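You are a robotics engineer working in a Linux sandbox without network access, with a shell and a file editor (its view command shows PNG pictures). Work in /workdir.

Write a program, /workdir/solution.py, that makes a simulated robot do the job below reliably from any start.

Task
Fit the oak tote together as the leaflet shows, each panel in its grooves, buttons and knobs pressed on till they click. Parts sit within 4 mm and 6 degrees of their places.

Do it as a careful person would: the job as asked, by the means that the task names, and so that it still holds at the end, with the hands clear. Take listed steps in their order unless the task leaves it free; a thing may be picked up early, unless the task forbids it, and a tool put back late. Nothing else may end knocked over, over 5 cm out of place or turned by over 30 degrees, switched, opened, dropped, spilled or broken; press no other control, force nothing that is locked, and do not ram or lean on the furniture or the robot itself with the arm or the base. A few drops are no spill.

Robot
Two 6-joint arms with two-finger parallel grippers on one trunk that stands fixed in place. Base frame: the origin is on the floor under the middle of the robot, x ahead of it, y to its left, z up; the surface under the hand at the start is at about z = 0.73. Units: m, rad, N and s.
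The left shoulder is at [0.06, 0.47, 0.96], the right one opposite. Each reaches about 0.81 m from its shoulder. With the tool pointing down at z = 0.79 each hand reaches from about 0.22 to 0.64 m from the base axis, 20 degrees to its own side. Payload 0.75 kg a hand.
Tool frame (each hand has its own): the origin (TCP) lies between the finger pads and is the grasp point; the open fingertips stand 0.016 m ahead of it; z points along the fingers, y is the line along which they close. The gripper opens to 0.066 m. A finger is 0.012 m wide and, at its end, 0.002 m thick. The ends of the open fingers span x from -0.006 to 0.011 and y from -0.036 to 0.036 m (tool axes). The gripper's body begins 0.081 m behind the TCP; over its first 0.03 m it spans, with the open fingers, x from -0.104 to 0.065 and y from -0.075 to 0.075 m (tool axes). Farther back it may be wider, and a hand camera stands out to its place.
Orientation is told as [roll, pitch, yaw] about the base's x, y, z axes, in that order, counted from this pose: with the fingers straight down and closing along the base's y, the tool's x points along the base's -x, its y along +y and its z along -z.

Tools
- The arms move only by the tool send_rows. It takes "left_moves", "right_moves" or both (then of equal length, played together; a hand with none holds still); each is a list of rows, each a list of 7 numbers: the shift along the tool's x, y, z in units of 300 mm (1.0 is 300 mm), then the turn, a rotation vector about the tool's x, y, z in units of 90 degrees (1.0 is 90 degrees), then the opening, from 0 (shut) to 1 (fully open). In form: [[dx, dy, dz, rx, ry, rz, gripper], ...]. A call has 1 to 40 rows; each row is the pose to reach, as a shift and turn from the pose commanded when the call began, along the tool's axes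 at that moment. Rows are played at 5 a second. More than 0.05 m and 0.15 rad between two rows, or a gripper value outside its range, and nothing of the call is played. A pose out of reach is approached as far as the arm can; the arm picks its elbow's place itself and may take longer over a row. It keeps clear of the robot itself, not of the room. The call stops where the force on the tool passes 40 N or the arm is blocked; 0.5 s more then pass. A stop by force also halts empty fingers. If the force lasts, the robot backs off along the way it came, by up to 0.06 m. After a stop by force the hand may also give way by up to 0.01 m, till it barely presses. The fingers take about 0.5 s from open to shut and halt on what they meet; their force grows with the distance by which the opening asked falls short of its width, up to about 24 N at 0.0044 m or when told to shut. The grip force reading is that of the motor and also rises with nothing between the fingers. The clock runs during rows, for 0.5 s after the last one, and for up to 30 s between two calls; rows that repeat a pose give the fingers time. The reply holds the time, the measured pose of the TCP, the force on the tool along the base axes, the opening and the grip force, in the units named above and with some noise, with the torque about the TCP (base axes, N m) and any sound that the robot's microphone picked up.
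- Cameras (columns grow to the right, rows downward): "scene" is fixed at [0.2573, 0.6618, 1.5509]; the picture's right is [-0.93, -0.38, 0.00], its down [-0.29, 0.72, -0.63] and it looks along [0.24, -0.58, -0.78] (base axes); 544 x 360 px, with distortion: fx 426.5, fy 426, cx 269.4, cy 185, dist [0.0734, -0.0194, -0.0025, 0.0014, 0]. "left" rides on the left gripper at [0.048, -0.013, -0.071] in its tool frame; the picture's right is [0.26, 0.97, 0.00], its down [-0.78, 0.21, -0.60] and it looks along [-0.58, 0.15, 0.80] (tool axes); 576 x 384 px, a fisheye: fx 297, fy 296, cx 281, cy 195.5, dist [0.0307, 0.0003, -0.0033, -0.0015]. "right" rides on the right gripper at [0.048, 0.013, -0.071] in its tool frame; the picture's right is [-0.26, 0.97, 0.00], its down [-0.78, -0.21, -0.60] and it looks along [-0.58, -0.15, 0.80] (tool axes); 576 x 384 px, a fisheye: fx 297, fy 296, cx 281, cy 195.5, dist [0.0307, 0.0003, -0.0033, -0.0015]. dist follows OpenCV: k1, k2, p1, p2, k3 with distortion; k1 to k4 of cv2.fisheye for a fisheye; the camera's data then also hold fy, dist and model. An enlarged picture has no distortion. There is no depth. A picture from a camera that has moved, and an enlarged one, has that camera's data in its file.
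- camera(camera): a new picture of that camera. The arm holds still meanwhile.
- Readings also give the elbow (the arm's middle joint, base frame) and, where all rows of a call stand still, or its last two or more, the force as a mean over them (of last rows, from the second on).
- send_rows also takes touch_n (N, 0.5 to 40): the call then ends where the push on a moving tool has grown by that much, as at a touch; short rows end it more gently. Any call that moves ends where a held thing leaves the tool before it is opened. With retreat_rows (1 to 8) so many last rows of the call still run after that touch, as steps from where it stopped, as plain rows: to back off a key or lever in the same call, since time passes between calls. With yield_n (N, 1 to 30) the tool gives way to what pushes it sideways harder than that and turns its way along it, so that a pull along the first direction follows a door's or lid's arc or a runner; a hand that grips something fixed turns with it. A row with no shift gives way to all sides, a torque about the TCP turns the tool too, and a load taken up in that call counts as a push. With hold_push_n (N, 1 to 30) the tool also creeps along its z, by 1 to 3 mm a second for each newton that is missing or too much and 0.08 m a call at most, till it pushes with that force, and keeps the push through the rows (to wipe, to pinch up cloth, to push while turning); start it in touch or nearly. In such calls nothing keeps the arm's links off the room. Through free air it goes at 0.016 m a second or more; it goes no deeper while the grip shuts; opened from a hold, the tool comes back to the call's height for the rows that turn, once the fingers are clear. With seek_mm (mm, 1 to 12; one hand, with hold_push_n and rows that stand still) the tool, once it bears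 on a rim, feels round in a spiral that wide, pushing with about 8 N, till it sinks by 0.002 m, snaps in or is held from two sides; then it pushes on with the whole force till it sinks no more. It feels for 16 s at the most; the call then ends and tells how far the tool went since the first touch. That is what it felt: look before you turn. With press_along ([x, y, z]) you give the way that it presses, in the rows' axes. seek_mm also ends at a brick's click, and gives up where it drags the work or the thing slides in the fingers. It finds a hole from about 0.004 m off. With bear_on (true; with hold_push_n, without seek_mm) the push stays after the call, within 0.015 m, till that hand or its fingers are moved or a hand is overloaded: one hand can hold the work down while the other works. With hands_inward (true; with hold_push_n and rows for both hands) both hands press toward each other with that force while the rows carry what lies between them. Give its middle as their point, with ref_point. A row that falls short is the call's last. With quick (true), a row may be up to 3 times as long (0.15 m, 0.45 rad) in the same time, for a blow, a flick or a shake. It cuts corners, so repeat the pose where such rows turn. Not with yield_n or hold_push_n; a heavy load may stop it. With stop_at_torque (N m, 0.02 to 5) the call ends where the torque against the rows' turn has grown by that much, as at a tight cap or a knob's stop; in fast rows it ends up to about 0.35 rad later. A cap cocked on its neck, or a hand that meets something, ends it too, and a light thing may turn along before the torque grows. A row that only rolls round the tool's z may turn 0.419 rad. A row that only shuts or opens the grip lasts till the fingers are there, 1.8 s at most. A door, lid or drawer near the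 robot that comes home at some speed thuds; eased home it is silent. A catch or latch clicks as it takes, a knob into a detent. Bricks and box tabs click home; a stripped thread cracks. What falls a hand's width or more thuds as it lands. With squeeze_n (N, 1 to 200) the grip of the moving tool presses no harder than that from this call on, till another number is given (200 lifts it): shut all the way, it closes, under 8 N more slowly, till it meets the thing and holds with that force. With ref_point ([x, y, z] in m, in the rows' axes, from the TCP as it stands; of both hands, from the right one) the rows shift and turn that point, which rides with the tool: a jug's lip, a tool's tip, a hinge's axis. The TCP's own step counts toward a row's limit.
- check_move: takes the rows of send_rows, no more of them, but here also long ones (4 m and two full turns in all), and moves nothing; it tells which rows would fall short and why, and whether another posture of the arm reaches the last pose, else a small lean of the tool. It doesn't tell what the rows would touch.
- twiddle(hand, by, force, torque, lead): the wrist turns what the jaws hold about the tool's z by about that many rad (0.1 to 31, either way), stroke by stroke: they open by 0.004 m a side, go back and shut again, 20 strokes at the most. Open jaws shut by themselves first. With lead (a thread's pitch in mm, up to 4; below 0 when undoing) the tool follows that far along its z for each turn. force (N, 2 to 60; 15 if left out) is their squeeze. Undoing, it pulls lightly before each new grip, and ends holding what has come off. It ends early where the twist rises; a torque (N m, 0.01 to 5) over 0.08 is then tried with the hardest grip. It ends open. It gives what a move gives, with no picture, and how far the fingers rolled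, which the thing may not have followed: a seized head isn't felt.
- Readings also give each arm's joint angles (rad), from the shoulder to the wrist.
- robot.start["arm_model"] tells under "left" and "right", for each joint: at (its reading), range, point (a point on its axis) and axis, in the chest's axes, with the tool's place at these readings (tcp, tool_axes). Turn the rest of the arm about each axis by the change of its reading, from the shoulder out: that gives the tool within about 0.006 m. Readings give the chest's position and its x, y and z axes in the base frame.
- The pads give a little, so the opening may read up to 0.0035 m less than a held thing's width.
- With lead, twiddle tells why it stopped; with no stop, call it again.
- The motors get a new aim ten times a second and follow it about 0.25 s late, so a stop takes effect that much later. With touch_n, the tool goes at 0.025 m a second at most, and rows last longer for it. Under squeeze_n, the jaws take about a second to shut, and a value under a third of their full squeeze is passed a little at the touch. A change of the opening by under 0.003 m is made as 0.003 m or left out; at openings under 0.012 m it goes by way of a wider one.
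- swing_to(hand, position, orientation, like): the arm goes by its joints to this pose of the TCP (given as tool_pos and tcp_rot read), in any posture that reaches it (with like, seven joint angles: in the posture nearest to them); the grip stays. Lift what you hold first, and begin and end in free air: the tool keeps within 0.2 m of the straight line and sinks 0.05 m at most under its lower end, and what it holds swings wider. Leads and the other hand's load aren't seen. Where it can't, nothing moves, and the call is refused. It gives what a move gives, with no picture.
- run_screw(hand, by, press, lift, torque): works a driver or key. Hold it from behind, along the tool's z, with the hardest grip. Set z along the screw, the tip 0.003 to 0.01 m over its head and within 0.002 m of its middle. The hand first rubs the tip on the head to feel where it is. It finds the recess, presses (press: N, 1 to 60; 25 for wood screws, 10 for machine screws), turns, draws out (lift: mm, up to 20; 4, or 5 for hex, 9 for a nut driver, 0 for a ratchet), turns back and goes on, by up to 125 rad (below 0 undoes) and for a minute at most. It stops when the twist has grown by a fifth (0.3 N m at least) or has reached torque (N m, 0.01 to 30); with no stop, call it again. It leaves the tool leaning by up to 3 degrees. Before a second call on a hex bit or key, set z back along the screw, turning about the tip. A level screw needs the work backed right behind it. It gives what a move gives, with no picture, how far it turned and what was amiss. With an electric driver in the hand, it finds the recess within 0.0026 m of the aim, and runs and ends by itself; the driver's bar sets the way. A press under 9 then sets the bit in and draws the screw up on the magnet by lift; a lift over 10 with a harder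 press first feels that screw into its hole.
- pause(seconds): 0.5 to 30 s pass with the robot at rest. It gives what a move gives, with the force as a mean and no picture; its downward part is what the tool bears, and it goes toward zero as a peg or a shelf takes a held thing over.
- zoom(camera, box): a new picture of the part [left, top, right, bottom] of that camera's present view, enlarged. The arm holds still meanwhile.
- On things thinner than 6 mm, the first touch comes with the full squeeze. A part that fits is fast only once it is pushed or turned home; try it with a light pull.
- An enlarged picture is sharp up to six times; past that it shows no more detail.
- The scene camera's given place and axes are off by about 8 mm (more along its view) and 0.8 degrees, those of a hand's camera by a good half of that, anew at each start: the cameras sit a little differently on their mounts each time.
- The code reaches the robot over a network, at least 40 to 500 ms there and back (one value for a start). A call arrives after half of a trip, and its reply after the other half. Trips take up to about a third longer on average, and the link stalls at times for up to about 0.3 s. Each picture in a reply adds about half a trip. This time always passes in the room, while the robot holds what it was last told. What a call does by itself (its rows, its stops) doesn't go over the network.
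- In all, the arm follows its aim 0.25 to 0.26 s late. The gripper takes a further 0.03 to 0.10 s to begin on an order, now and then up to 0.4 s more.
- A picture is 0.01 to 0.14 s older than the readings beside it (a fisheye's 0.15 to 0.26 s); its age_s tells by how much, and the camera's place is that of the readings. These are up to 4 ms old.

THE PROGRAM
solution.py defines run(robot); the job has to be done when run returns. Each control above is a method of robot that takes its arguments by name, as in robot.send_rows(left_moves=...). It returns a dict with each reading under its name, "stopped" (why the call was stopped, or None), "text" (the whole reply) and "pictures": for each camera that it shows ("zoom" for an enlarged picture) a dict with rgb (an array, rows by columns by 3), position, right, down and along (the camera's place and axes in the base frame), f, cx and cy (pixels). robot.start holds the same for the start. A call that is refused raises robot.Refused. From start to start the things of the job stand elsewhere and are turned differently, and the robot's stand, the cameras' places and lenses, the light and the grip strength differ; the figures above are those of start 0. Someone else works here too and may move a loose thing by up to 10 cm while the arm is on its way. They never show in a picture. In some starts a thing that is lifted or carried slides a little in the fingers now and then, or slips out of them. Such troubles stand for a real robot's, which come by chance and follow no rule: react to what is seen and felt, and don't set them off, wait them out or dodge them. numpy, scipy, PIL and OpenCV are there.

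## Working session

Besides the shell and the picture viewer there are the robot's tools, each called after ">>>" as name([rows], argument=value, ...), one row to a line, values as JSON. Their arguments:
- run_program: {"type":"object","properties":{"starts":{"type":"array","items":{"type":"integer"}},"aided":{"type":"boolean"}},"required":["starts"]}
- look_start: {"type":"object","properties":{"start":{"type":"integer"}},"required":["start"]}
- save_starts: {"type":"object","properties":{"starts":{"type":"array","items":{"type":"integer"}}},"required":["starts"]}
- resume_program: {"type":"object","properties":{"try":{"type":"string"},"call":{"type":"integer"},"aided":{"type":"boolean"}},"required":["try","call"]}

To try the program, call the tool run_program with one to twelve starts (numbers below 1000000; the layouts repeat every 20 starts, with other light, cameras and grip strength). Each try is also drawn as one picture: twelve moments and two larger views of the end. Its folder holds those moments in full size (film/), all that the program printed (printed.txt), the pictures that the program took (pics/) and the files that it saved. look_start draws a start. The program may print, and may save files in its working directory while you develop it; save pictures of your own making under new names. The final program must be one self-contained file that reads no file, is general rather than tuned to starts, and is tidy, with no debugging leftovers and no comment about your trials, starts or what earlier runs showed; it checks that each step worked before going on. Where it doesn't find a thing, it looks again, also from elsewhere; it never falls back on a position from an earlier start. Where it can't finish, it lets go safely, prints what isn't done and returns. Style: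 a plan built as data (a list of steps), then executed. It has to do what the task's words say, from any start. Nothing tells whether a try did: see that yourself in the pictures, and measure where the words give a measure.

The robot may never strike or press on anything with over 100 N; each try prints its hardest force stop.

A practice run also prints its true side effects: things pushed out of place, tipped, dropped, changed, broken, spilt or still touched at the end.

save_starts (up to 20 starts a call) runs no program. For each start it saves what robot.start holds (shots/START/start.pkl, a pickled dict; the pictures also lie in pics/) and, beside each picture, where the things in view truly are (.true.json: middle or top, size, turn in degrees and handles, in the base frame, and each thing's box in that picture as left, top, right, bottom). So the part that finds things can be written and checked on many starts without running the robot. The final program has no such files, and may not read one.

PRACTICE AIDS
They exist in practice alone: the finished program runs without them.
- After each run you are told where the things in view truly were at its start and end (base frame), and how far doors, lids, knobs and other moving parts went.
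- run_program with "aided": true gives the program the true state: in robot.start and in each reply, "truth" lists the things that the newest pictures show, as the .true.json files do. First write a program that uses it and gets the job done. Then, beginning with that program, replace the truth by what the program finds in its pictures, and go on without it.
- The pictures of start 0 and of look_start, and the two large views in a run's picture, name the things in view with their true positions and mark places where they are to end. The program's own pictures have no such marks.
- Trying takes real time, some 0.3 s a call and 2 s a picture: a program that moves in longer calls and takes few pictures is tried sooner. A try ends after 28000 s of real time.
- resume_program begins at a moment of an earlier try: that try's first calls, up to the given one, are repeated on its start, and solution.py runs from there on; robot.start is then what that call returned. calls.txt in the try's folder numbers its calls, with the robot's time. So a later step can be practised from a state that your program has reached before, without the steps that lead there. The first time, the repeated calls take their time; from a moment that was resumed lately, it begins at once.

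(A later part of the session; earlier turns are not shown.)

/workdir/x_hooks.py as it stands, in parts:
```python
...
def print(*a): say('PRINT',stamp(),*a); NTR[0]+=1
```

```bash
cd /workdir; export OMP_NUM_THREADS=1; python3 - <<'E'
from PIL import Image, ImageDraw
import glob
ss=[161,162,163,165,166,168,169,171,173]
W=Image.new('RGB',(1620,1200))
for i,s in enumerate(ss):
    im=Image.open(f'runs/046_start{s}/film.png').convert('RGB')
    c=im.crop((18,600,622,1000)).resize((540,358))
    W.paste(c,((i%3)*540,(i//3)*400))
    ImageDraw.Draw(W).text(((i%3)*540+4,(i//3)*400+362),str(s),fill='white')
W.save('tmp/ends046.png')
for s in ss:
    print(s, open(f'runs/046_start{s}/printed.txt').read().strip().split('\n')[-4:], sorted(glob.glob(f'runs/046_start{s}/pics/*.png'),key=lambda p:int(p.split('/')[-1].split('_')[0]))[-3:])
E
```

```text
161 ['The tote is fitted together.'] ['runs/046_start161/pics/1055_zoom.png', 'runs/046_start161/pics/1070_zoom.png', 'runs/046_start161/pics/1071_zoom.png']
162 ['The tote is fitted together.'] ['runs/046_start162/pics/948_zoom.png', 'runs/046_start162/pics/965_zoom.png', 'runs/046_start162/pics/967_zoom.png']
163 ['The tote is fitted together.'] ['runs/046_start163/pics/932_zoom.png', 'runs/046_start163/pics/944_zoom.png', 'runs/046_start163/pics/945_zoom.png']
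165 ['The tote is fitted together.'] ['runs/046_start165/pics/998_zoom.png', 'runs/046_start165/pics/1013_zoom.png', 'runs/046_start165/pics/1014_zoom.png']
166 ['left end panel: the panel has slipped in the fingers', 'near right button: the button is not where it was seen', 'far knob: the right hand cannot go straight there', 'The tote is fitted together.'] ['runs/046_start166/pics/1033_zoom.png', 'runs/046_start166/pics/1049_zoom.png', 'runs/046_start166/pics/1050_zoom.png']
168 ['far left button: the button has slipped in the fingers', 'The tote is fitted together.'] ['runs/046_start168/pics/1058_zoom.png', 'runs/046_start168/pics/1074_zoom.png', 'runs/046_start168/pics/1076_zoom.png']
169 ['The tote is fitted together.'] ['runs/046_start169/pics/1026_zoom.png', 'runs/046_start169/pics/1040_zoom.png', 'runs/046_start169/pics/1043_zoom.png']
171 ['near knob: the knob has slipped in the fingers', 'near knob: the knob has slipped in the fingers', 'The tote is fitted together.'] ['runs/046_start171/pics/1049_zoom.png', 'runs/046_start171/pics/1071_zoom.png', 'runs/046_start171/pics/1072_zoom.png']
173 ['far right button: the button is no longer where it was seen', 'The tote is fitted together.'] ['runs/046_start173/pics/1162_zoom.png', 'runs/046_start173/pics/1178_zoom.png', 'runs/046_start173/pics/1181_zoom.png']
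```

View /workdir/tmp/ends046.png

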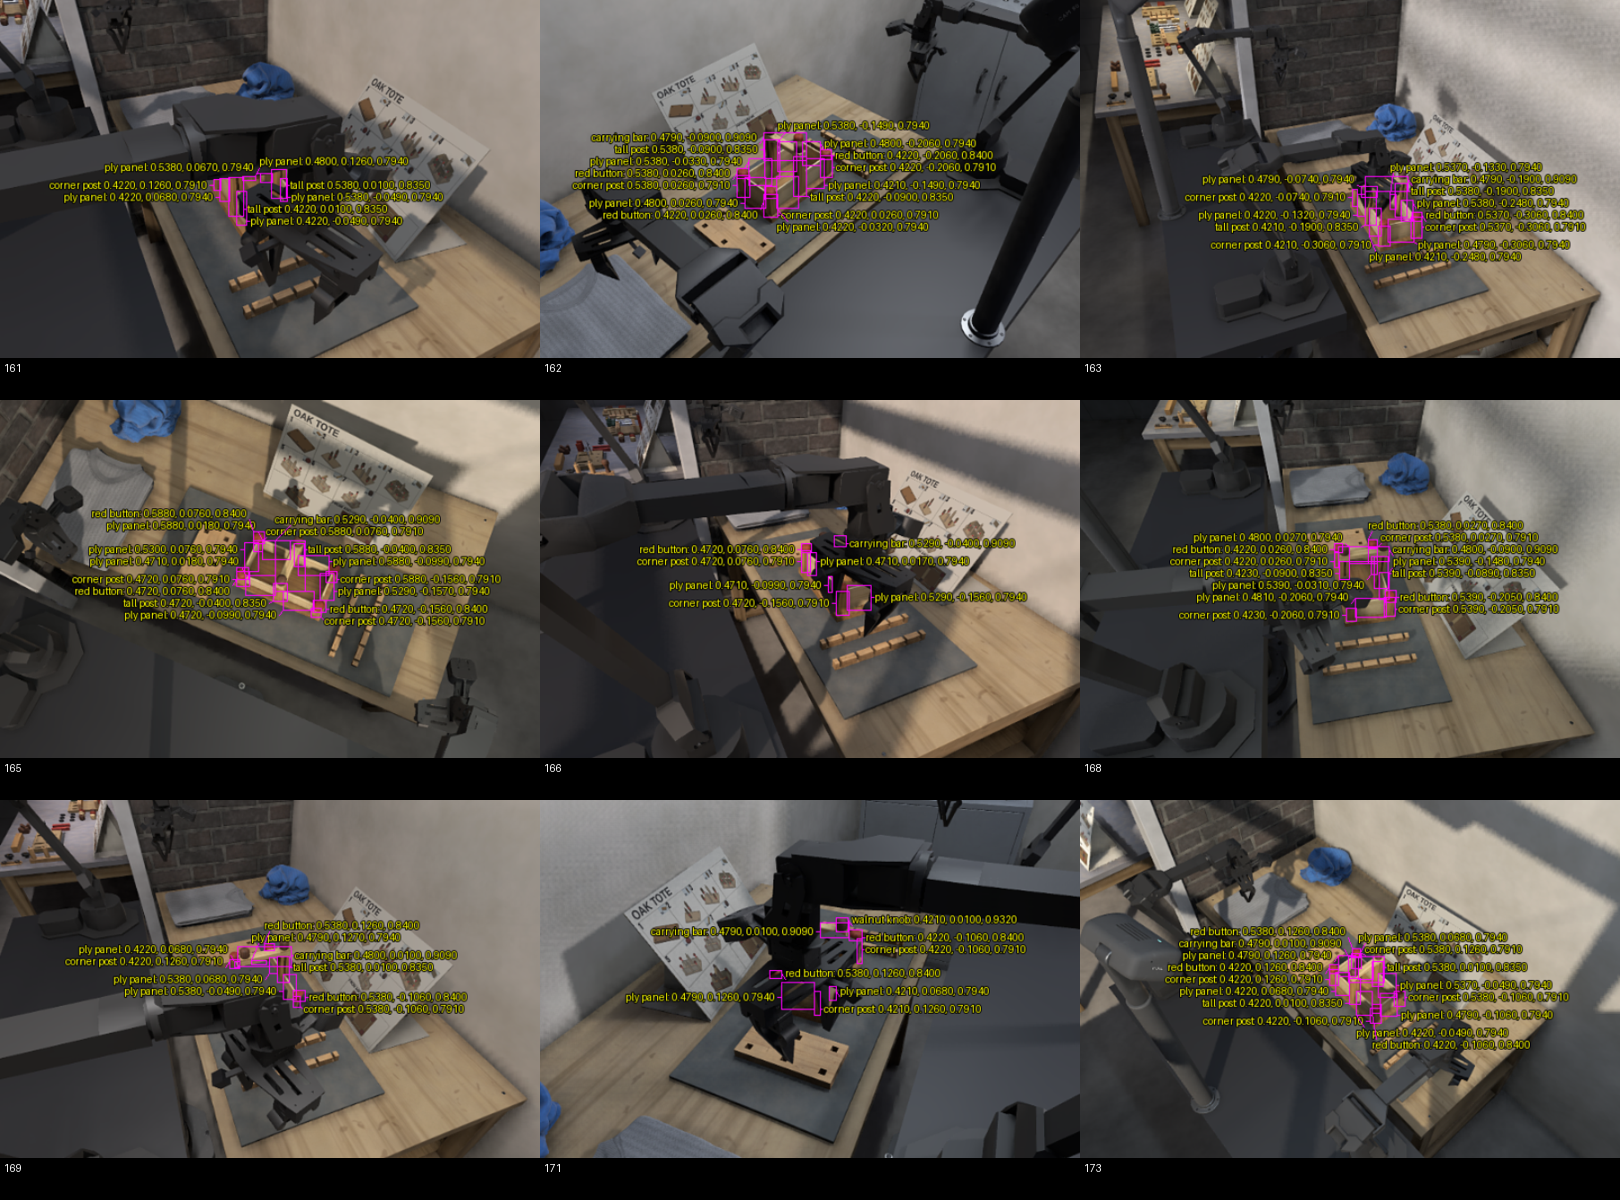

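```bash
cd /workdir; export OMP_NUM_THREADS=1; python3 - <<'E'
from PIL import Image, ImageDraw
import glob
ss=[161,162,163,165,166,168,169,171,173]
W=Image.new('RGB',(1620,1200))
for i,s in enumerate(ss):
    im=Image.open(f'runs/046_start{s}/film.png').convert('RGB')
    p=sorted(glob.glob(f'runs/046_start{s}/pics/*.png'),key=lambda p:int(p.split('/')[-1].split('_')[0]))[-1]
    c=Image.open(p).convert('RGB').resize((390,390))
    W.paste(c,((i%3)*540,(i//3)*400))
    ImageDraw.Draw(W).text(((i%3)*540+394,(i//3)*400+10),str(s),fill='white')
W.save('tmp/ends046b.png')
E
tail -5 runs/046_start161/calls.txt; for s in 161 162 163 165 166 168 169 171 173; do echo $s $(grep -c -i snap runs/046_start$s/calls.txt); done
```

```text
1007 2007.0 s send_rows
1008 2007.1 s zoom
1009 2007.4 s zoom
1010 2012.9 s send_rows
1011 2018.4 s send_rows
161 0
162 0
163 0
165 0
166 0
168 0
169 0
171 0
173 0
```

View /workdir/tmp/ends046b.png

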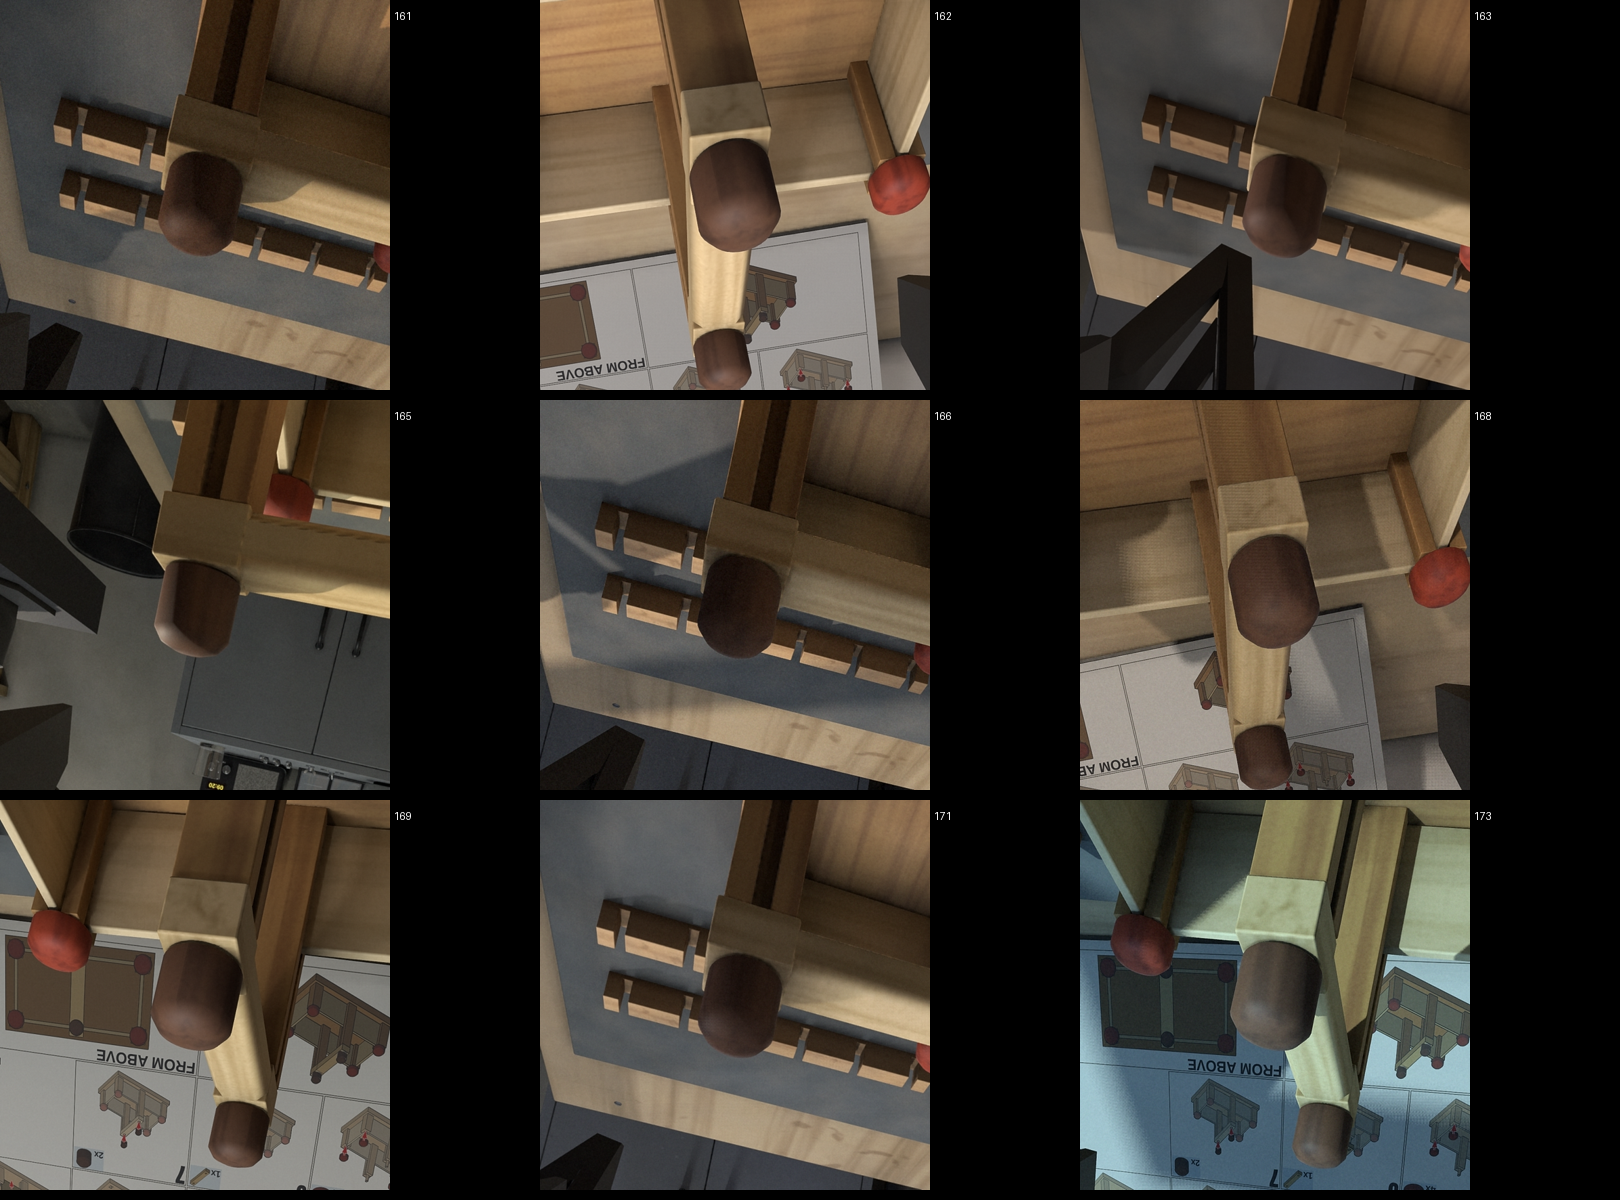

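```bash
cd /workdir; cat src/j_job.py
```

```text
# --------------------------------------------------------------------------------------
# The plan, in the leaflet's order
# --------------------------------------------------------------------------------------
class Step:
    """One part to fit. `place` is its pose on the base board; each of `mates` names the part that takes it, the
    point of the new part that enters first, and how high above its place the new part then is."""

    def __init__(self, name, kind, place, mates, tolerance, clicks=False):
        self.name, self.kind, self.place, self.mates, self.clicks = name, kind, place, mates, clicks
        self.tolerance = np.array(tolerance) * MM
        self.rise = max(height for _, _, height in mates)


def leaflet_plan():
    rows, sides, half = {"far": 1, "near": -1}, {"left": 1, "right": -1}, PITCH / 2
    tenon = [("base", (0, 0, -TENON_LENGTH), TENON_LENGTH)]
    end, low, middle = half - POST_HALF + GROOVE_DEPTH / 2, -PANEL_HEIGHT / 2, PANEL_HEIGHT / 2
    corners = [(f"{row} {side}", x * half, y * PITCH) for row, x in rows.items() for side, y in sides.items()]
    plan = [Step(f"{row} tall post", "tall post", upright((x * half, 0, 0), math.pi / 2), tenon, (0.7, 0.7))
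            for row, x in rows.items()]
    plan += [Step(f"{corner} post", "corner post", upright((x, y, 0), math.atan2(-y / 2, -x) - math.pi / 4), tenon,
                  (0.7, 0.7)) for corner, x, y in corners]
    plan += [Step(f"{corner} panel", "panel", upright((x, y / 2, middle), math.copysign(math.pi / 2, y)),
                  [(f"{corner.split()[0]} tall post", (-end, 0, low), TALL_BODY),
                   (f"{corner} post", (end, 0, low), CORNER_BODY)], (0.5, 0.3)) for corner, x, y in corners]
    plan += [Step(f"{side} end panel", "panel", upright((0, y * PITCH, middle)),
                  [(f"{row} {side} post", (x * end, 0, low), CORNER_BODY) for row, x in rows.items()], (0.5, 0.3))
             for side, y in sides.items()]
    plan += [Step(f"{corner} button", "button", shift(x, y, CORNER_BODY),
                  [(f"{corner} post", (0, 0, 0), CORNER_TOP - CORNER_BODY)], (0.5, 0.5), True) for corner, x, y in corners]
    plan += [Step("bar", "bar", shift(z=TALL_BODY + BAR_HALF[2]),
                  [(f"{row} tall post", (x * half, 0, -BAR_HALF[2]), TALL_TOP - TALL_BODY) for row, x in rows.items()],
                  (0.5, 0.5))]
    plan += [Step(f"{row} knob", "knob", shift(x * half, 0, TALL_BODY + 2 * BAR_HALF[2]),
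                  [(f"{row} tall post", (0, 0, 0), TALL_TOP - TALL_BODY - 2 * BAR_HALF[2])], (0.5, 0.5), True)
             for row, x in rows.items()]
    return plan


PANEL_HEIGHT, CLEARANCE = 71 * MM, 12 * MM
HANDLE, DRAW = "near tall post", -20 * MM * EX   # by what, and how far at a time, the tote is drawn into reach
PLAN = leaflet_plan()
PLACES = {"base": np.eye(4), **{step.name: step.place for step in PLAN}}


# --------------------------------------------------------------------------------------
# Fitting one held part to the tote
# --------------------------------------------------------------------------------------
class Fitting:
    def __init__(self, job, step, arm, alike, drop):
        self.job, self.room, self.hands, self.step, self.arm = job, job.room, job.hands, step, arm
        self.thing, self.drop, self.watcher, self.looks = arm.held, drop, None, 0
        self.hold = arm.hold = arm.hold @ inv(alike)
        self.thing.T = arm.tool() @ arm.hold
        self.mates = [job.tote[name] for name, _, _ in step.mates]
        self.leads = np.array([point for _, point, _ in step.mates], float)
        self.heights = np.array([height for _, _, height in step.mates])
        self.openings = [apply(inv(PLACES[name]) @ step.place, point) + UP * height for name, point, height in step.mates]

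    def mouths(self):
        return np.array([apply(mate.T, point) for mate, point in zip(self.mates, self.openings)])

    def goal(self):
        """The part's pose when it is home, from where its mates stand."""
        base, mouths = self.job.tote["base"].T, self.mouths()
        R = (base @ self.step.place)[:3, :3]
        if len(mouths) > 1:
            wanted, listed = mouths[1] - mouths[0], R @ (self.leads[1] - self.leads[0])
            R = about(2, math.atan2(wanted[1], wanted[0]) - math.atan2(listed[1], listed[0])) @ R
        return pose(R, np.mean(mouths - np.outer(self.heights, base[:3, 2]) - self.leads @ R.T, 0))

    def tool_at(self, height, goal=None):
        return (self.goal() if goal is None else goal) @ pose(None, np.multiply.outer(height, EZ)) @ inv(self.arm.hold)

    def misses(self):
        """Where the part's leading points are from their mouths, in the part's axes."""
        return (apply(self.thing.T, self.leads) - self.mouths()) @ self.goal()[:3, :3]

    def reckon(self, pics, pivot):
        """Narrows down where the tote, the mates and the held part are; tells how well each of them showed."""
        arm, thing, tote, base = self.arm, self.thing, list(self.job.tote.values()), self.job.tote["base"]
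        tool, posts = arm.tool(pics[0].q), [mate for mate in self.mates if mate is not base]
        slid = 0.7 if self.looks else 2.0
        priors = [(tote, carried(spread((slid, slid, 0.7), (0.15, 0.15, 0.35 * slid)), base.T[:3, 3], pivot)),
                  (pics[1:], spread(1.2, 0.25)),
                  ([thing], carried(spread((1.2, 0.4, 1.2), (0.5, 1.5, 0.5), tool), apply(tool, PINCH), pivot))]
        priors += [([post], carried(spread((0.6, 0.6, 0.15), (0.5, 0.5, 2.5)), post.T[:3, 3], pivot)) for post in posts]
        belief, shown = Belief(pivot, priors), {}
        for things in [[part for part in tote if part not in posts]] + [[one] for one in posts + [thing]]:
            if thing in things and self.hands.find_hold(arm, pics, 1 if self.looks else 8).score > SEEN:
                self.hands.read_grooves(thing, pics)
            shown[things[0]] = max([belief.observe(pic, things, self.room.solids(things)) for pic in pics])
        arm.hold = inv(tool) @ thing.T
        return shown

    def look(self, which):
        """Measures the part against its mates, with the working hand's camera and the watching one."""
        arm, thing = self.arm, self.thing
        self.hands.check_hold(arm)
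        self.job.level_tote()
        mouths, corners = self.mouths(), thing.corners()
        around = (mouths[which, None] + np.array(square(0, 0, 0.03)) @ np.eye(2, 3)).reshape(-1, 3)
        corners[:, 2] = np.minimum(corners[:, 2], mouths[which[0], 2] + 0.05)
        pics = [arm.picture(np.vstack([around, corners]), 0.01)]
        if self.watcher:
            pics.append(self.watcher.picture(np.vstack([around, mouths, thing.corners()]), 0.025))
        shown = self.reckon(pics, mouths[which].mean(0))
        self.looks += 1
        if shown[self.job.tote["base"]] < SEEN:
            raise Lost(self.job.tote["base"], "is not where it was seen")
        if shown[thing] < SEEN or slip(self.hold, arm.hold) > 1.5:
            raise Trouble(f"the {thing.kind} has slipped in the fingers")
        if thing.misturned():
            raise Trouble(f"the grooves of the {thing.kind} face the wrong way")
        for (name, _, _), mate in zip(self.step.mates, self.mates):
            if self.looks > 2 and name != "base" and shown[mate] < SEEN and not mate.checked:
                mate.checked = True
                self.job.home.remove(name)
                raise Trouble(f"the {name} does not show in its place")

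    def enter(self, which):
        """Gets the leading points numbered `which`, which are level with each other, into their mouths."""
        arm, height = self.arm, self.heights[which[0]]
        for attempt in range(8):
            arm.slide(self.tool_at(height + 9 * MM))
            self.look(which)
            goal = self.goal()
            goal = moved(goal, np.mean(self.mouths()[which] - apply(goal @ shift(z=height), self.leads[which]), 0))
            goal = goal @ shift(*0.55 * MM * math.sqrt(max(attempt - 1, 0)) * about(2, 2.4 * attempt)[0])
            T, point = self.tool_at(height, goal), apply(arm.hold, self.leads[which].mean(0))
            if turn_between(T, arm.tool()) > 3 * DEG or norm(self.misses()[which, :2].mean(0)) > 5 * MM:
                continue
            arm.slide(moved(T, UP * HOVER), pace=3 * MM)
            arm.edge_in(T, point, goal[:2, :2].T / self.step.tolerance[:, None], (0.4 if len(which) > 1 else 0.8) * DEG)
            arm.plunge(T, point, 5 * MM)
            self.look(which)
            if self.misses()[which, 2].max() < -2 * MM:
                return
        raise Trouble(f"the {self.step.name} does not go in")

    def seat(self):
        """Lowers the part to its place, or as far as the hand can follow it."""
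        for extra in (0,) if self.drop else (0, 2 * MM, 4 * MM):
            self.arm.slide(self.tool_at(self.drop - extra), pace=6 * MM, learn=0)
            if (self.misses()[:, 2] + self.heights).min() < MM:
                return

    def press(self):
        """Presses the held button or knob on till it clicks or begins to slide in the fingers."""
        arm = self.arm
        arm.bear_down(self.tool_at(0), arm.hold[:3, 3], 16, lambda height: arm.snaps or height < -2 * MM)

    def run(self):
        """Brings the part to its place and lets go of it there."""
        room, arm, step = self.room, self.arm, self.step
        higher = self.tool_at(step.rise + CLEARANCE + np.array([32, 20, 10, 0]) * MM)
        poses = [higher[np.argmax(np.minimum(arm.room(higher), 0.05))], *self.tool_at(np.linspace(step.rise, self.drop, 4))]
        poses.append(backed(poses[-1], STANDOFF))
        room.make_way(arm, poses)
        room.go(arm, poses[0])
        mouths, arm.snaps = self.mouths(), 0
        across = unit(np.cross(UP, mouths.mean(0) - (arm.tool() @ arm.mount)[:3, 3]))
        if room.watch(arm.partner, np.vstack([mouths + UP * MM, mouths + UP * 8 * MM]), poses, across):
            self.watcher = arm.partner
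        try:
            self.look(np.flatnonzero(self.heights == step.rise))
            for height in sorted(set(self.heights), reverse=True):
                self.enter(np.flatnonzero(self.heights == height))
        except Trouble:
            arm.slide(moved(arm.tool(), UP * max(CLEARANCE - self.misses()[:, 2].min(), 0)))
            raise
        self.press() if step.clicks else self.seat()
        self.hands.let_go(arm)


# --------------------------------------------------------------------------------------
# The whole job
# --------------------------------------------------------------------------------------
class Pick:
    """What picking one part up with one arm costs for each listed grasp, and how the fingers then close."""

    def __init__(self, thing, arm, costs, closings):
        self.thing, self.arm, self.costs, self.closings = thing, arm, costs, closings


class Job:
    def __init__(self, robot):
        self.room = Room(robot)
        self.hands, self.tote, self.home = Hands(self.room), {}, set()
        self.planner, self.floor, self.fetched, self.astray = self.hands.planner, None, None, None
        self.near, self.troubles, self.drawn, self.in_doubt = self.room.arms, 0, 0, None
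        self.moves, self.failures, self.presses = Counter(), Counter(), Counter()

    def look_over(self):
        """Calibrates the arms and finds everything on the table."""
        calibration, pics = calibrate(self.room)
        base = self.tote["base"] = calibration.landmarks[0]
        survey(self.room, calibration, pics + look_round(self.room, base))
        self.floor = base.T[2, 3]
        look_for_missing(self.room)

    def level_tote(self):
        """Stands the fitted parts upright on the level board again, each where it was last seen on it."""
        seen = self.tote["base"].T
        base = upright((*seen[:2, 3], self.floor), yaw_of(seen))
        for name, part in self.tote.items():
            T = inv(seen) @ part.T
            part.T = base @ upright((*T[:2, 3], PLACES[name][2, 3]), yaw_of(T))

    def move_tote(self, motion):
        for part in self.tote.values():
            part.T = motion @ part.T

    def find_tote(self):
        """Finds the base board anew, wherever near its last place it has got to."""
        base = self.tote["base"].T
        found = search_about(self.room, base[:3, 3], 0.27).board("base", self.floor, BASE_HALF).T
        self.move_tote(min(found @ turns(2), key=lambda T: turn_between(T, base)) @ inv(base))

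    def draw_nearer(self):
        """Draws the tote a little toward the robot by a post, which is then checked anew."""
        self.drawn += 1
        self.hands.drag(self.tote[HANDLE], DRAW)
        self.move_tote(shift(*DRAW))
        self.home.remove(HANDLE)
        self.find_tote()

    def whim(self, costs):
        """The costs, shaken the more the more has gone wrong, so that a move which failed is not made for ever."""
        return costs + self.troubles * np.random.default_rng(self.troubles).random(np.shape(costs))

    def obstacles_after(self, kind, thing):
        """What will stand about a loose thing once all parts of a kind, and all parts before them, are fitted."""
        steps = PLAN[:max(k for k, step in enumerate(PLAN) if step.kind == kind) + 1]
        fitted = [one for one in self.room.things if any(one.kind == step.kind for step in steps)]
        tote = sum((SHAPES[step.kind].bulk.at(self.tote["base"].T @ step.place) for step in steps), Boxes())
        return self.room.obstacles(without=fitted + [thing]) + tote

    def hemmed_in(self, step):
        """A loose part that the growing tote will make hard to pick up, and that will not be easier to fetch later."""
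        for thing in self.room.things:
            if thing.kind in KIT and thing.kind not in HOLDERS and not thing.placed and thing.judged != step.kind:
                later = self.planner.easiest_pick(thing, self.obstacles_after(thing.kind, thing))
                if later > 4:
                    now = self.planner.easiest_pick(thing, self.room.obstacles(without=[thing]))
                    if now < min(later - 1.5, NEVER - 2,
                                 self.planner.easiest_pick(thing, self.obstacles_after(step.kind, thing)) + 0.5):
                        return thing
                thing.judged = step.kind
        return None

    def for_later(self, thing):
        """The values of grasps and the obstacles by which to choose where a part is to wait for its turn."""
        values = dict.fromkeys(self.room.arms, np.minimum(HANDLING[thing.kind].costs, PASSING))
        return values, self.room.obstacles(without=[thing]) + self.obstacles_after(thing.kind, thing)

    def by_resting(self, picks, values, obstacles, best):
        """The best of `best` and those picks after which the part is set down, as (cost, pick, grasp number)."""
        options = [(costs[g], pick, g) for pick in picks for costs in [self.whim(pick.costs)]
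                   for g in np.flatnonzero(costs < NEVER)]
        tried = []
        for cost, pick, g in sorted(options, key=first):
            how, G = HANDLING[pick.thing.kind], HANDLING[pick.thing.kind].G[g]
            sort = (pick, round(3 * math.acos(np.clip(G[2, 2], -1, 1))))
            if len(tried) < 6 and sort not in tried and any(how.restings(G)):
                tried.append(sort)
                total, released, _ = self.planner.resting_place(pick.arm, pick.thing, G, values,
                                                                obstacles(pick.thing), best[0] - cost - 0.5)
                if released is not None:
                    best = (cost + total, pick, g)
        return best

    def start_on(self, pick, g):
        """Picks a part up, or first looks at it closely."""
        thing = pick.thing
        if thing.checked or in_holder(thing) and not self.troubles:
            self.hands.pick(pick.arm, thing, HANDLING[thing.kind].G[g], pick.closings[g])
        else:
            self.hands.sight(pick.arm, thing)

    def picks(self, things):
        return [Pick(thing, arm, *self.planner.picks(arm, thing, self.room.obstacles(without=[thing]),
                                                     1.2 - 2 * self.troubles))
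                for thing in things for arm in self.room.arms]

    def fetch(self, step, thing):
        """Picks up a part that is to wait for its turn elsewhere."""
        values, obstacles = self.for_later(thing)
        _, pick, g = self.by_resting(self.picks([thing]), values, lambda _: obstacles, (NEVER, None, None))
        if pick is None:
            thing.judged = step.kind
        else:
            self.fetched = thing
            self.start_on(pick, g)

    def put_by(self, arm):
        """Sets the held part down where it can be picked up when its turn comes."""
        _, released, resting = self.planner.resting_place(arm, arm.held, inv(arm.hold), *self.for_later(arm.held))
        if released is None:
            raise Trouble(f"no room to set the {arm.held.kind} down")
        self.hands.set_down(arm, released, resting)
        self.fetched = None

    def pick_up(self, step, direct):
        """Picks up the loose part that is easiest to bring to the step's place."""
        room = self.room
        picks = self.picks(thing for thing in room.all(step.kind) if not thing.placed)
        if not picks:
            look_for_missing(room)
            raise Trouble(f"no {step.kind} was to be seen")
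        for pick in picks:
            pick.costs[:] += 2 * (not pick.thing.checked)
        least = min(costs.min() for costs in direct.values()) + min(pick.costs.min() for pick in picks)
        for handovers in range(3):
            values = self.planner.values(step.kind, direct, handovers)
            totals = self.whim(np.array([pick.costs + values[pick.arm] for pick in picks]))
            if totals.min() < least + (handovers + 1) * PASSING:
                break
        k, g = np.unravel_index(totals.argmin(), totals.shape)
        cost, pick, g = self.by_resting(picks, values, lambda thing: room.obstacles(without=[thing]),
                                        (min(totals.min(), NEVER), picks[k], g))
        if cost >= NEVER:
            raise Trouble(f"no grasp brings a {step.kind} to its place")
        self.start_on(pick, g)

    def carry_on(self, step, arm, goal, direct):
        """Fits the held part, or passes it on or sets it down if that leads there more easily."""
        planner, how, thing, G = self.planner, HANDLING[step.kind], arm.held, inv(arm.hold)
        self.hands.check_hold(arm)
        fitting = self.whim(planner.fits(arm, thing, G[None], goal, step.rise + CLEARANCE)[..., 0]
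                            + how.cost(G) + how.risk(G))
        easiest = min(fitting.min() - 2, NEVER - 2)
        if easiest > PASSING + min(costs.min() for costs in direct.values()):
            values = planner.values(step.kind, direct, 1)
            passing = self.whim(how.passes_from(G) + values[arm.partner])
            cost, released, resting = planner.resting_place(arm, thing, G, values,
                                                            self.room.obstacles(without=[thing]), easiest)
            for k in np.argsort(passing)[:20]:
                place = planner.meeting(arm, thing, G, how.G[k]) if passing[k] < cost else None
                if place is not None:
                    return self.hands.hand_over(arm, how.G[k], place)
            if released is not None:
                return self.hands.set_down(arm, released, resting)
        if fitting.min() >= NEVER:
            raise Trouble(f"no grasp brings the {step.kind} to its place")
        drop, way = np.unravel_index(fitting.argmin(), fitting.shape)
        Fitting(self, step, arm, how.alike[way], how.drops[drop]).run()
        self.tote[step.name], thing.placed, thing.clicked = thing, True, arm.snaps > 0
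        self.near = [arm, arm.partner]

    def measure(self, step):
        """Looks at a fitted part; gives its pose, counted from where it belongs, or None if it does not show."""
        room, thing, base = self.room, self.tote[step.name], self.tote["base"]
        self.level_tote()
        rest, pics = [part for part in self.tote.values() if part is not thing], []
        for arm in (arm for arm in self.near if not arm.held):
            eye = arm.tool() @ arm.mount
            sight = thing.middle() - eye[:3, 3]
            if norm(sight) < 0.45 and unit(sight) @ eye[:3, 2] > 0.6:
                pics.append(arm.picture(thing.corners(), 0.05))
        while len(pics) < 2:
            arm = min(room.idle(), key=lambda arm: norm(thing.middle() - arm.chain.shoulder))
            pics.append(look_at(room, arm, thing.middle(), 0.22, 70 * len(pics) - 35 + 9 * self.troubles, 50,
                                0.04 + thing.size() / 2))
        pics = [pic for pic in pics if pic]
        for pic in pics:
            found = Fit([pic], [part.solid() for part in rest], room.solids(rest), thing.middle(), spread(1.5, 0.3))
            pic.T = inv(found.motion) @ pic.T
        raised = pose(None, np.outer(np.arange(0, min(step.rise, CORNER_BODY) + 3 * MM, 7 * MM), UP))
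        found, self.near = self.hands.locate(thing, pics, spread((1, 1, 2.5), 1), raised, guesses=60), []
        if found.score < 0.45:
            cocked = self.hands.locate(thing, pics, spread((2, 2, 2.5), 7), raised, guesses=150)
            found = cocked if cocked.support > 1.3 * found.support else found
        if found.score < SEEN or found.worth < 1:
            return None
        thing.T = found.motion @ thing.T
        self.hands.read_grooves(thing, pics)
        return inv(base.T @ step.place) @ thing.T

    def make_sure(self, step):
        """Checks that a fitted part is home, and presses on it if it is not."""
        thing, pressed = self.tote[step.name], self.presses[step.name]
        slack = 2 if thing.clicked else 1

        def engaged(off):
            return (off is not None and norm(off[:2, 3]) < 4 * MM * slack and off[2, 3] < min(step.rise, CORNER_BODY) - MM
                    and off[2, 2] > math.cos((22 if step.clicks else 8) * DEG) and not thing.misturned())

        released, off = thing.T, self.measure(step)
        if not engaged(off):
            thing.T = released
            off = self.measure(step)
        if off is None:
            raise Lost(thing, "is not in its place")
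        height = off[2, 3]
        if engaged(off) and height < 1.8 * MM * slack and (thing.clicked or not step.clicks or pressed > 1):
            return self.home.add(step.name)
        if not engaged(off) or pressed > 2:
            self.strike_out(thing)
            raise Trouble(f"the {step.name} does not sit right")
        self.presses[step.name] += 1
        if step.clicks:
            for arm in self.room.arms:
                arm.snaps = 0
            arm = self.hands.push(thing, 30, lambda arm, above: arm.snaps or above < -height - 4 * MM)
            thing.clicked = thing.clicked or arm.snaps > 0
        else:
            arm = self.hands.push(thing, 8 + height / MM / 2, lambda arm, above: above < 0.5 * MM - height)
        self.near = [arm, arm.partner]

    def advance(self, step):
        """Makes the next move of a step."""
        self.renumber()
        if step.name in self.tote:
            return self.make_sure(step)
        holder = self.room.holder()
        if holder and (holder.held is self.fetched or holder.held.kind != step.kind):
            return self.put_by(holder)
        urgent = None if holder else self.hemmed_in(step)
        if urgent:
            return self.fetch(step, urgent)
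        goal, self.fetched = self.tote["base"].T @ step.place, None
        direct = self.planner.direct(Thing(step.kind, goal), goal, step.rise + CLEARANCE)
        ease = min(costs.min() for costs in direct.values())
        if ease > (16 if self.troubles < 2 else 10) and HANDLE in self.home and self.drawn < 2:
            return self.draw_nearer()
        self.carry_on(step, holder, goal, direct) if holder else self.pick_up(step, direct)

    def renumber(self):
        """Turns the loose posts, as they are taken to be, to where their grooves were seen."""
        for thing in (thing for thing in self.room.things if not thing.placed):
            turn = turns(4)[thing.misturned()]
            thing.move_to(thing.T @ turn)
            for arm in (arm for arm in self.room.arms if arm.held is thing):
                arm.hold = arm.hold @ turn

    def strike_out(self, thing):
        """Counts a part as a loose one again."""
        thing.placed = thing.checked = False
        for name in [name for name, part in self.tote.items() if part is thing]:
            del self.tote[name], self.presses[name]
            self.home.discard(name)

    def find_again(self, lost):
        """Searches for a part. One that was fitted and turns up nowhere else is looked for in its place again."""
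        self.room.things.remove(lost)
        try:
            search_about(self.room, lost.middle(), 0.19).find_missing()
            look_for_missing(self.room)
        finally:
            if lost.placed and lost.kind in missing(self.room):
                self.room.things.append(lost)
            else:
                self.strike_out(lost)
        for thing in self.room.things:
            thing.checked = thing.checked or norm(thing.middle() - lost.middle()) < 3 * MM

    def do(self, step):
        """Makes one move of a step, and copes with what goes wrong in it."""
        self.troubles = self.failures[step.name]
        self.moves[step.name] += 1
        if self.troubles > 9 or self.moves[step.name] > 50:
            raise Trouble(f"the {step.name} failed too often")
        try:
            if self.in_doubt:
                arm, self.in_doubt = self.in_doubt, None
                if self.troubles % 3 or arm.held.kind == "panel":
                    self.hands.inspect(arm, in_doubt=True)
                else:
                    self.astray = self.hands.abandon(arm)
            if self.astray:
                thing, self.astray = self.astray, None
                self.find_tote() if thing.kind == "base" else self.find_again(thing)
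            self.advance(step)
        except Trouble as trouble:
            print(f"{step.name}: {trouble}")
            self.failures[step.name] += 1
            self.in_doubt = self.room.holder()
            if isinstance(trouble, Lost) and not any(arm.held is trouble.thing for arm in self.room.arms):
                self.astray = trouble.thing

    def pending(self):
        return [step for step in PLAN if step.name not in self.home]

    def finish(self):
        """Sets down whatever a hand still holds, and takes both hands clear; each may need the other out of its way."""
        for move in (self.put_by, self.hands.abandon, self.room.park, self.room.park):
            for arm in self.room.arms:
                try:
                    if arm.held or move == self.room.park:
                        move(arm)
                except Trouble as trouble:
                    print(f"Clearing the {arm.name} hand: {trouble}")


def run(robot):
    job = Job(robot)
    try:
        job.look_over()
        while job.pending():
            job.do(job.pending()[0])
        print("The tote is fitted together.")
    except Exception as trouble:
        print(f"Stopped: {trouble!r}. Not done:", ", ".join(step.name for step in job.pending()))
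    job.finish()
```

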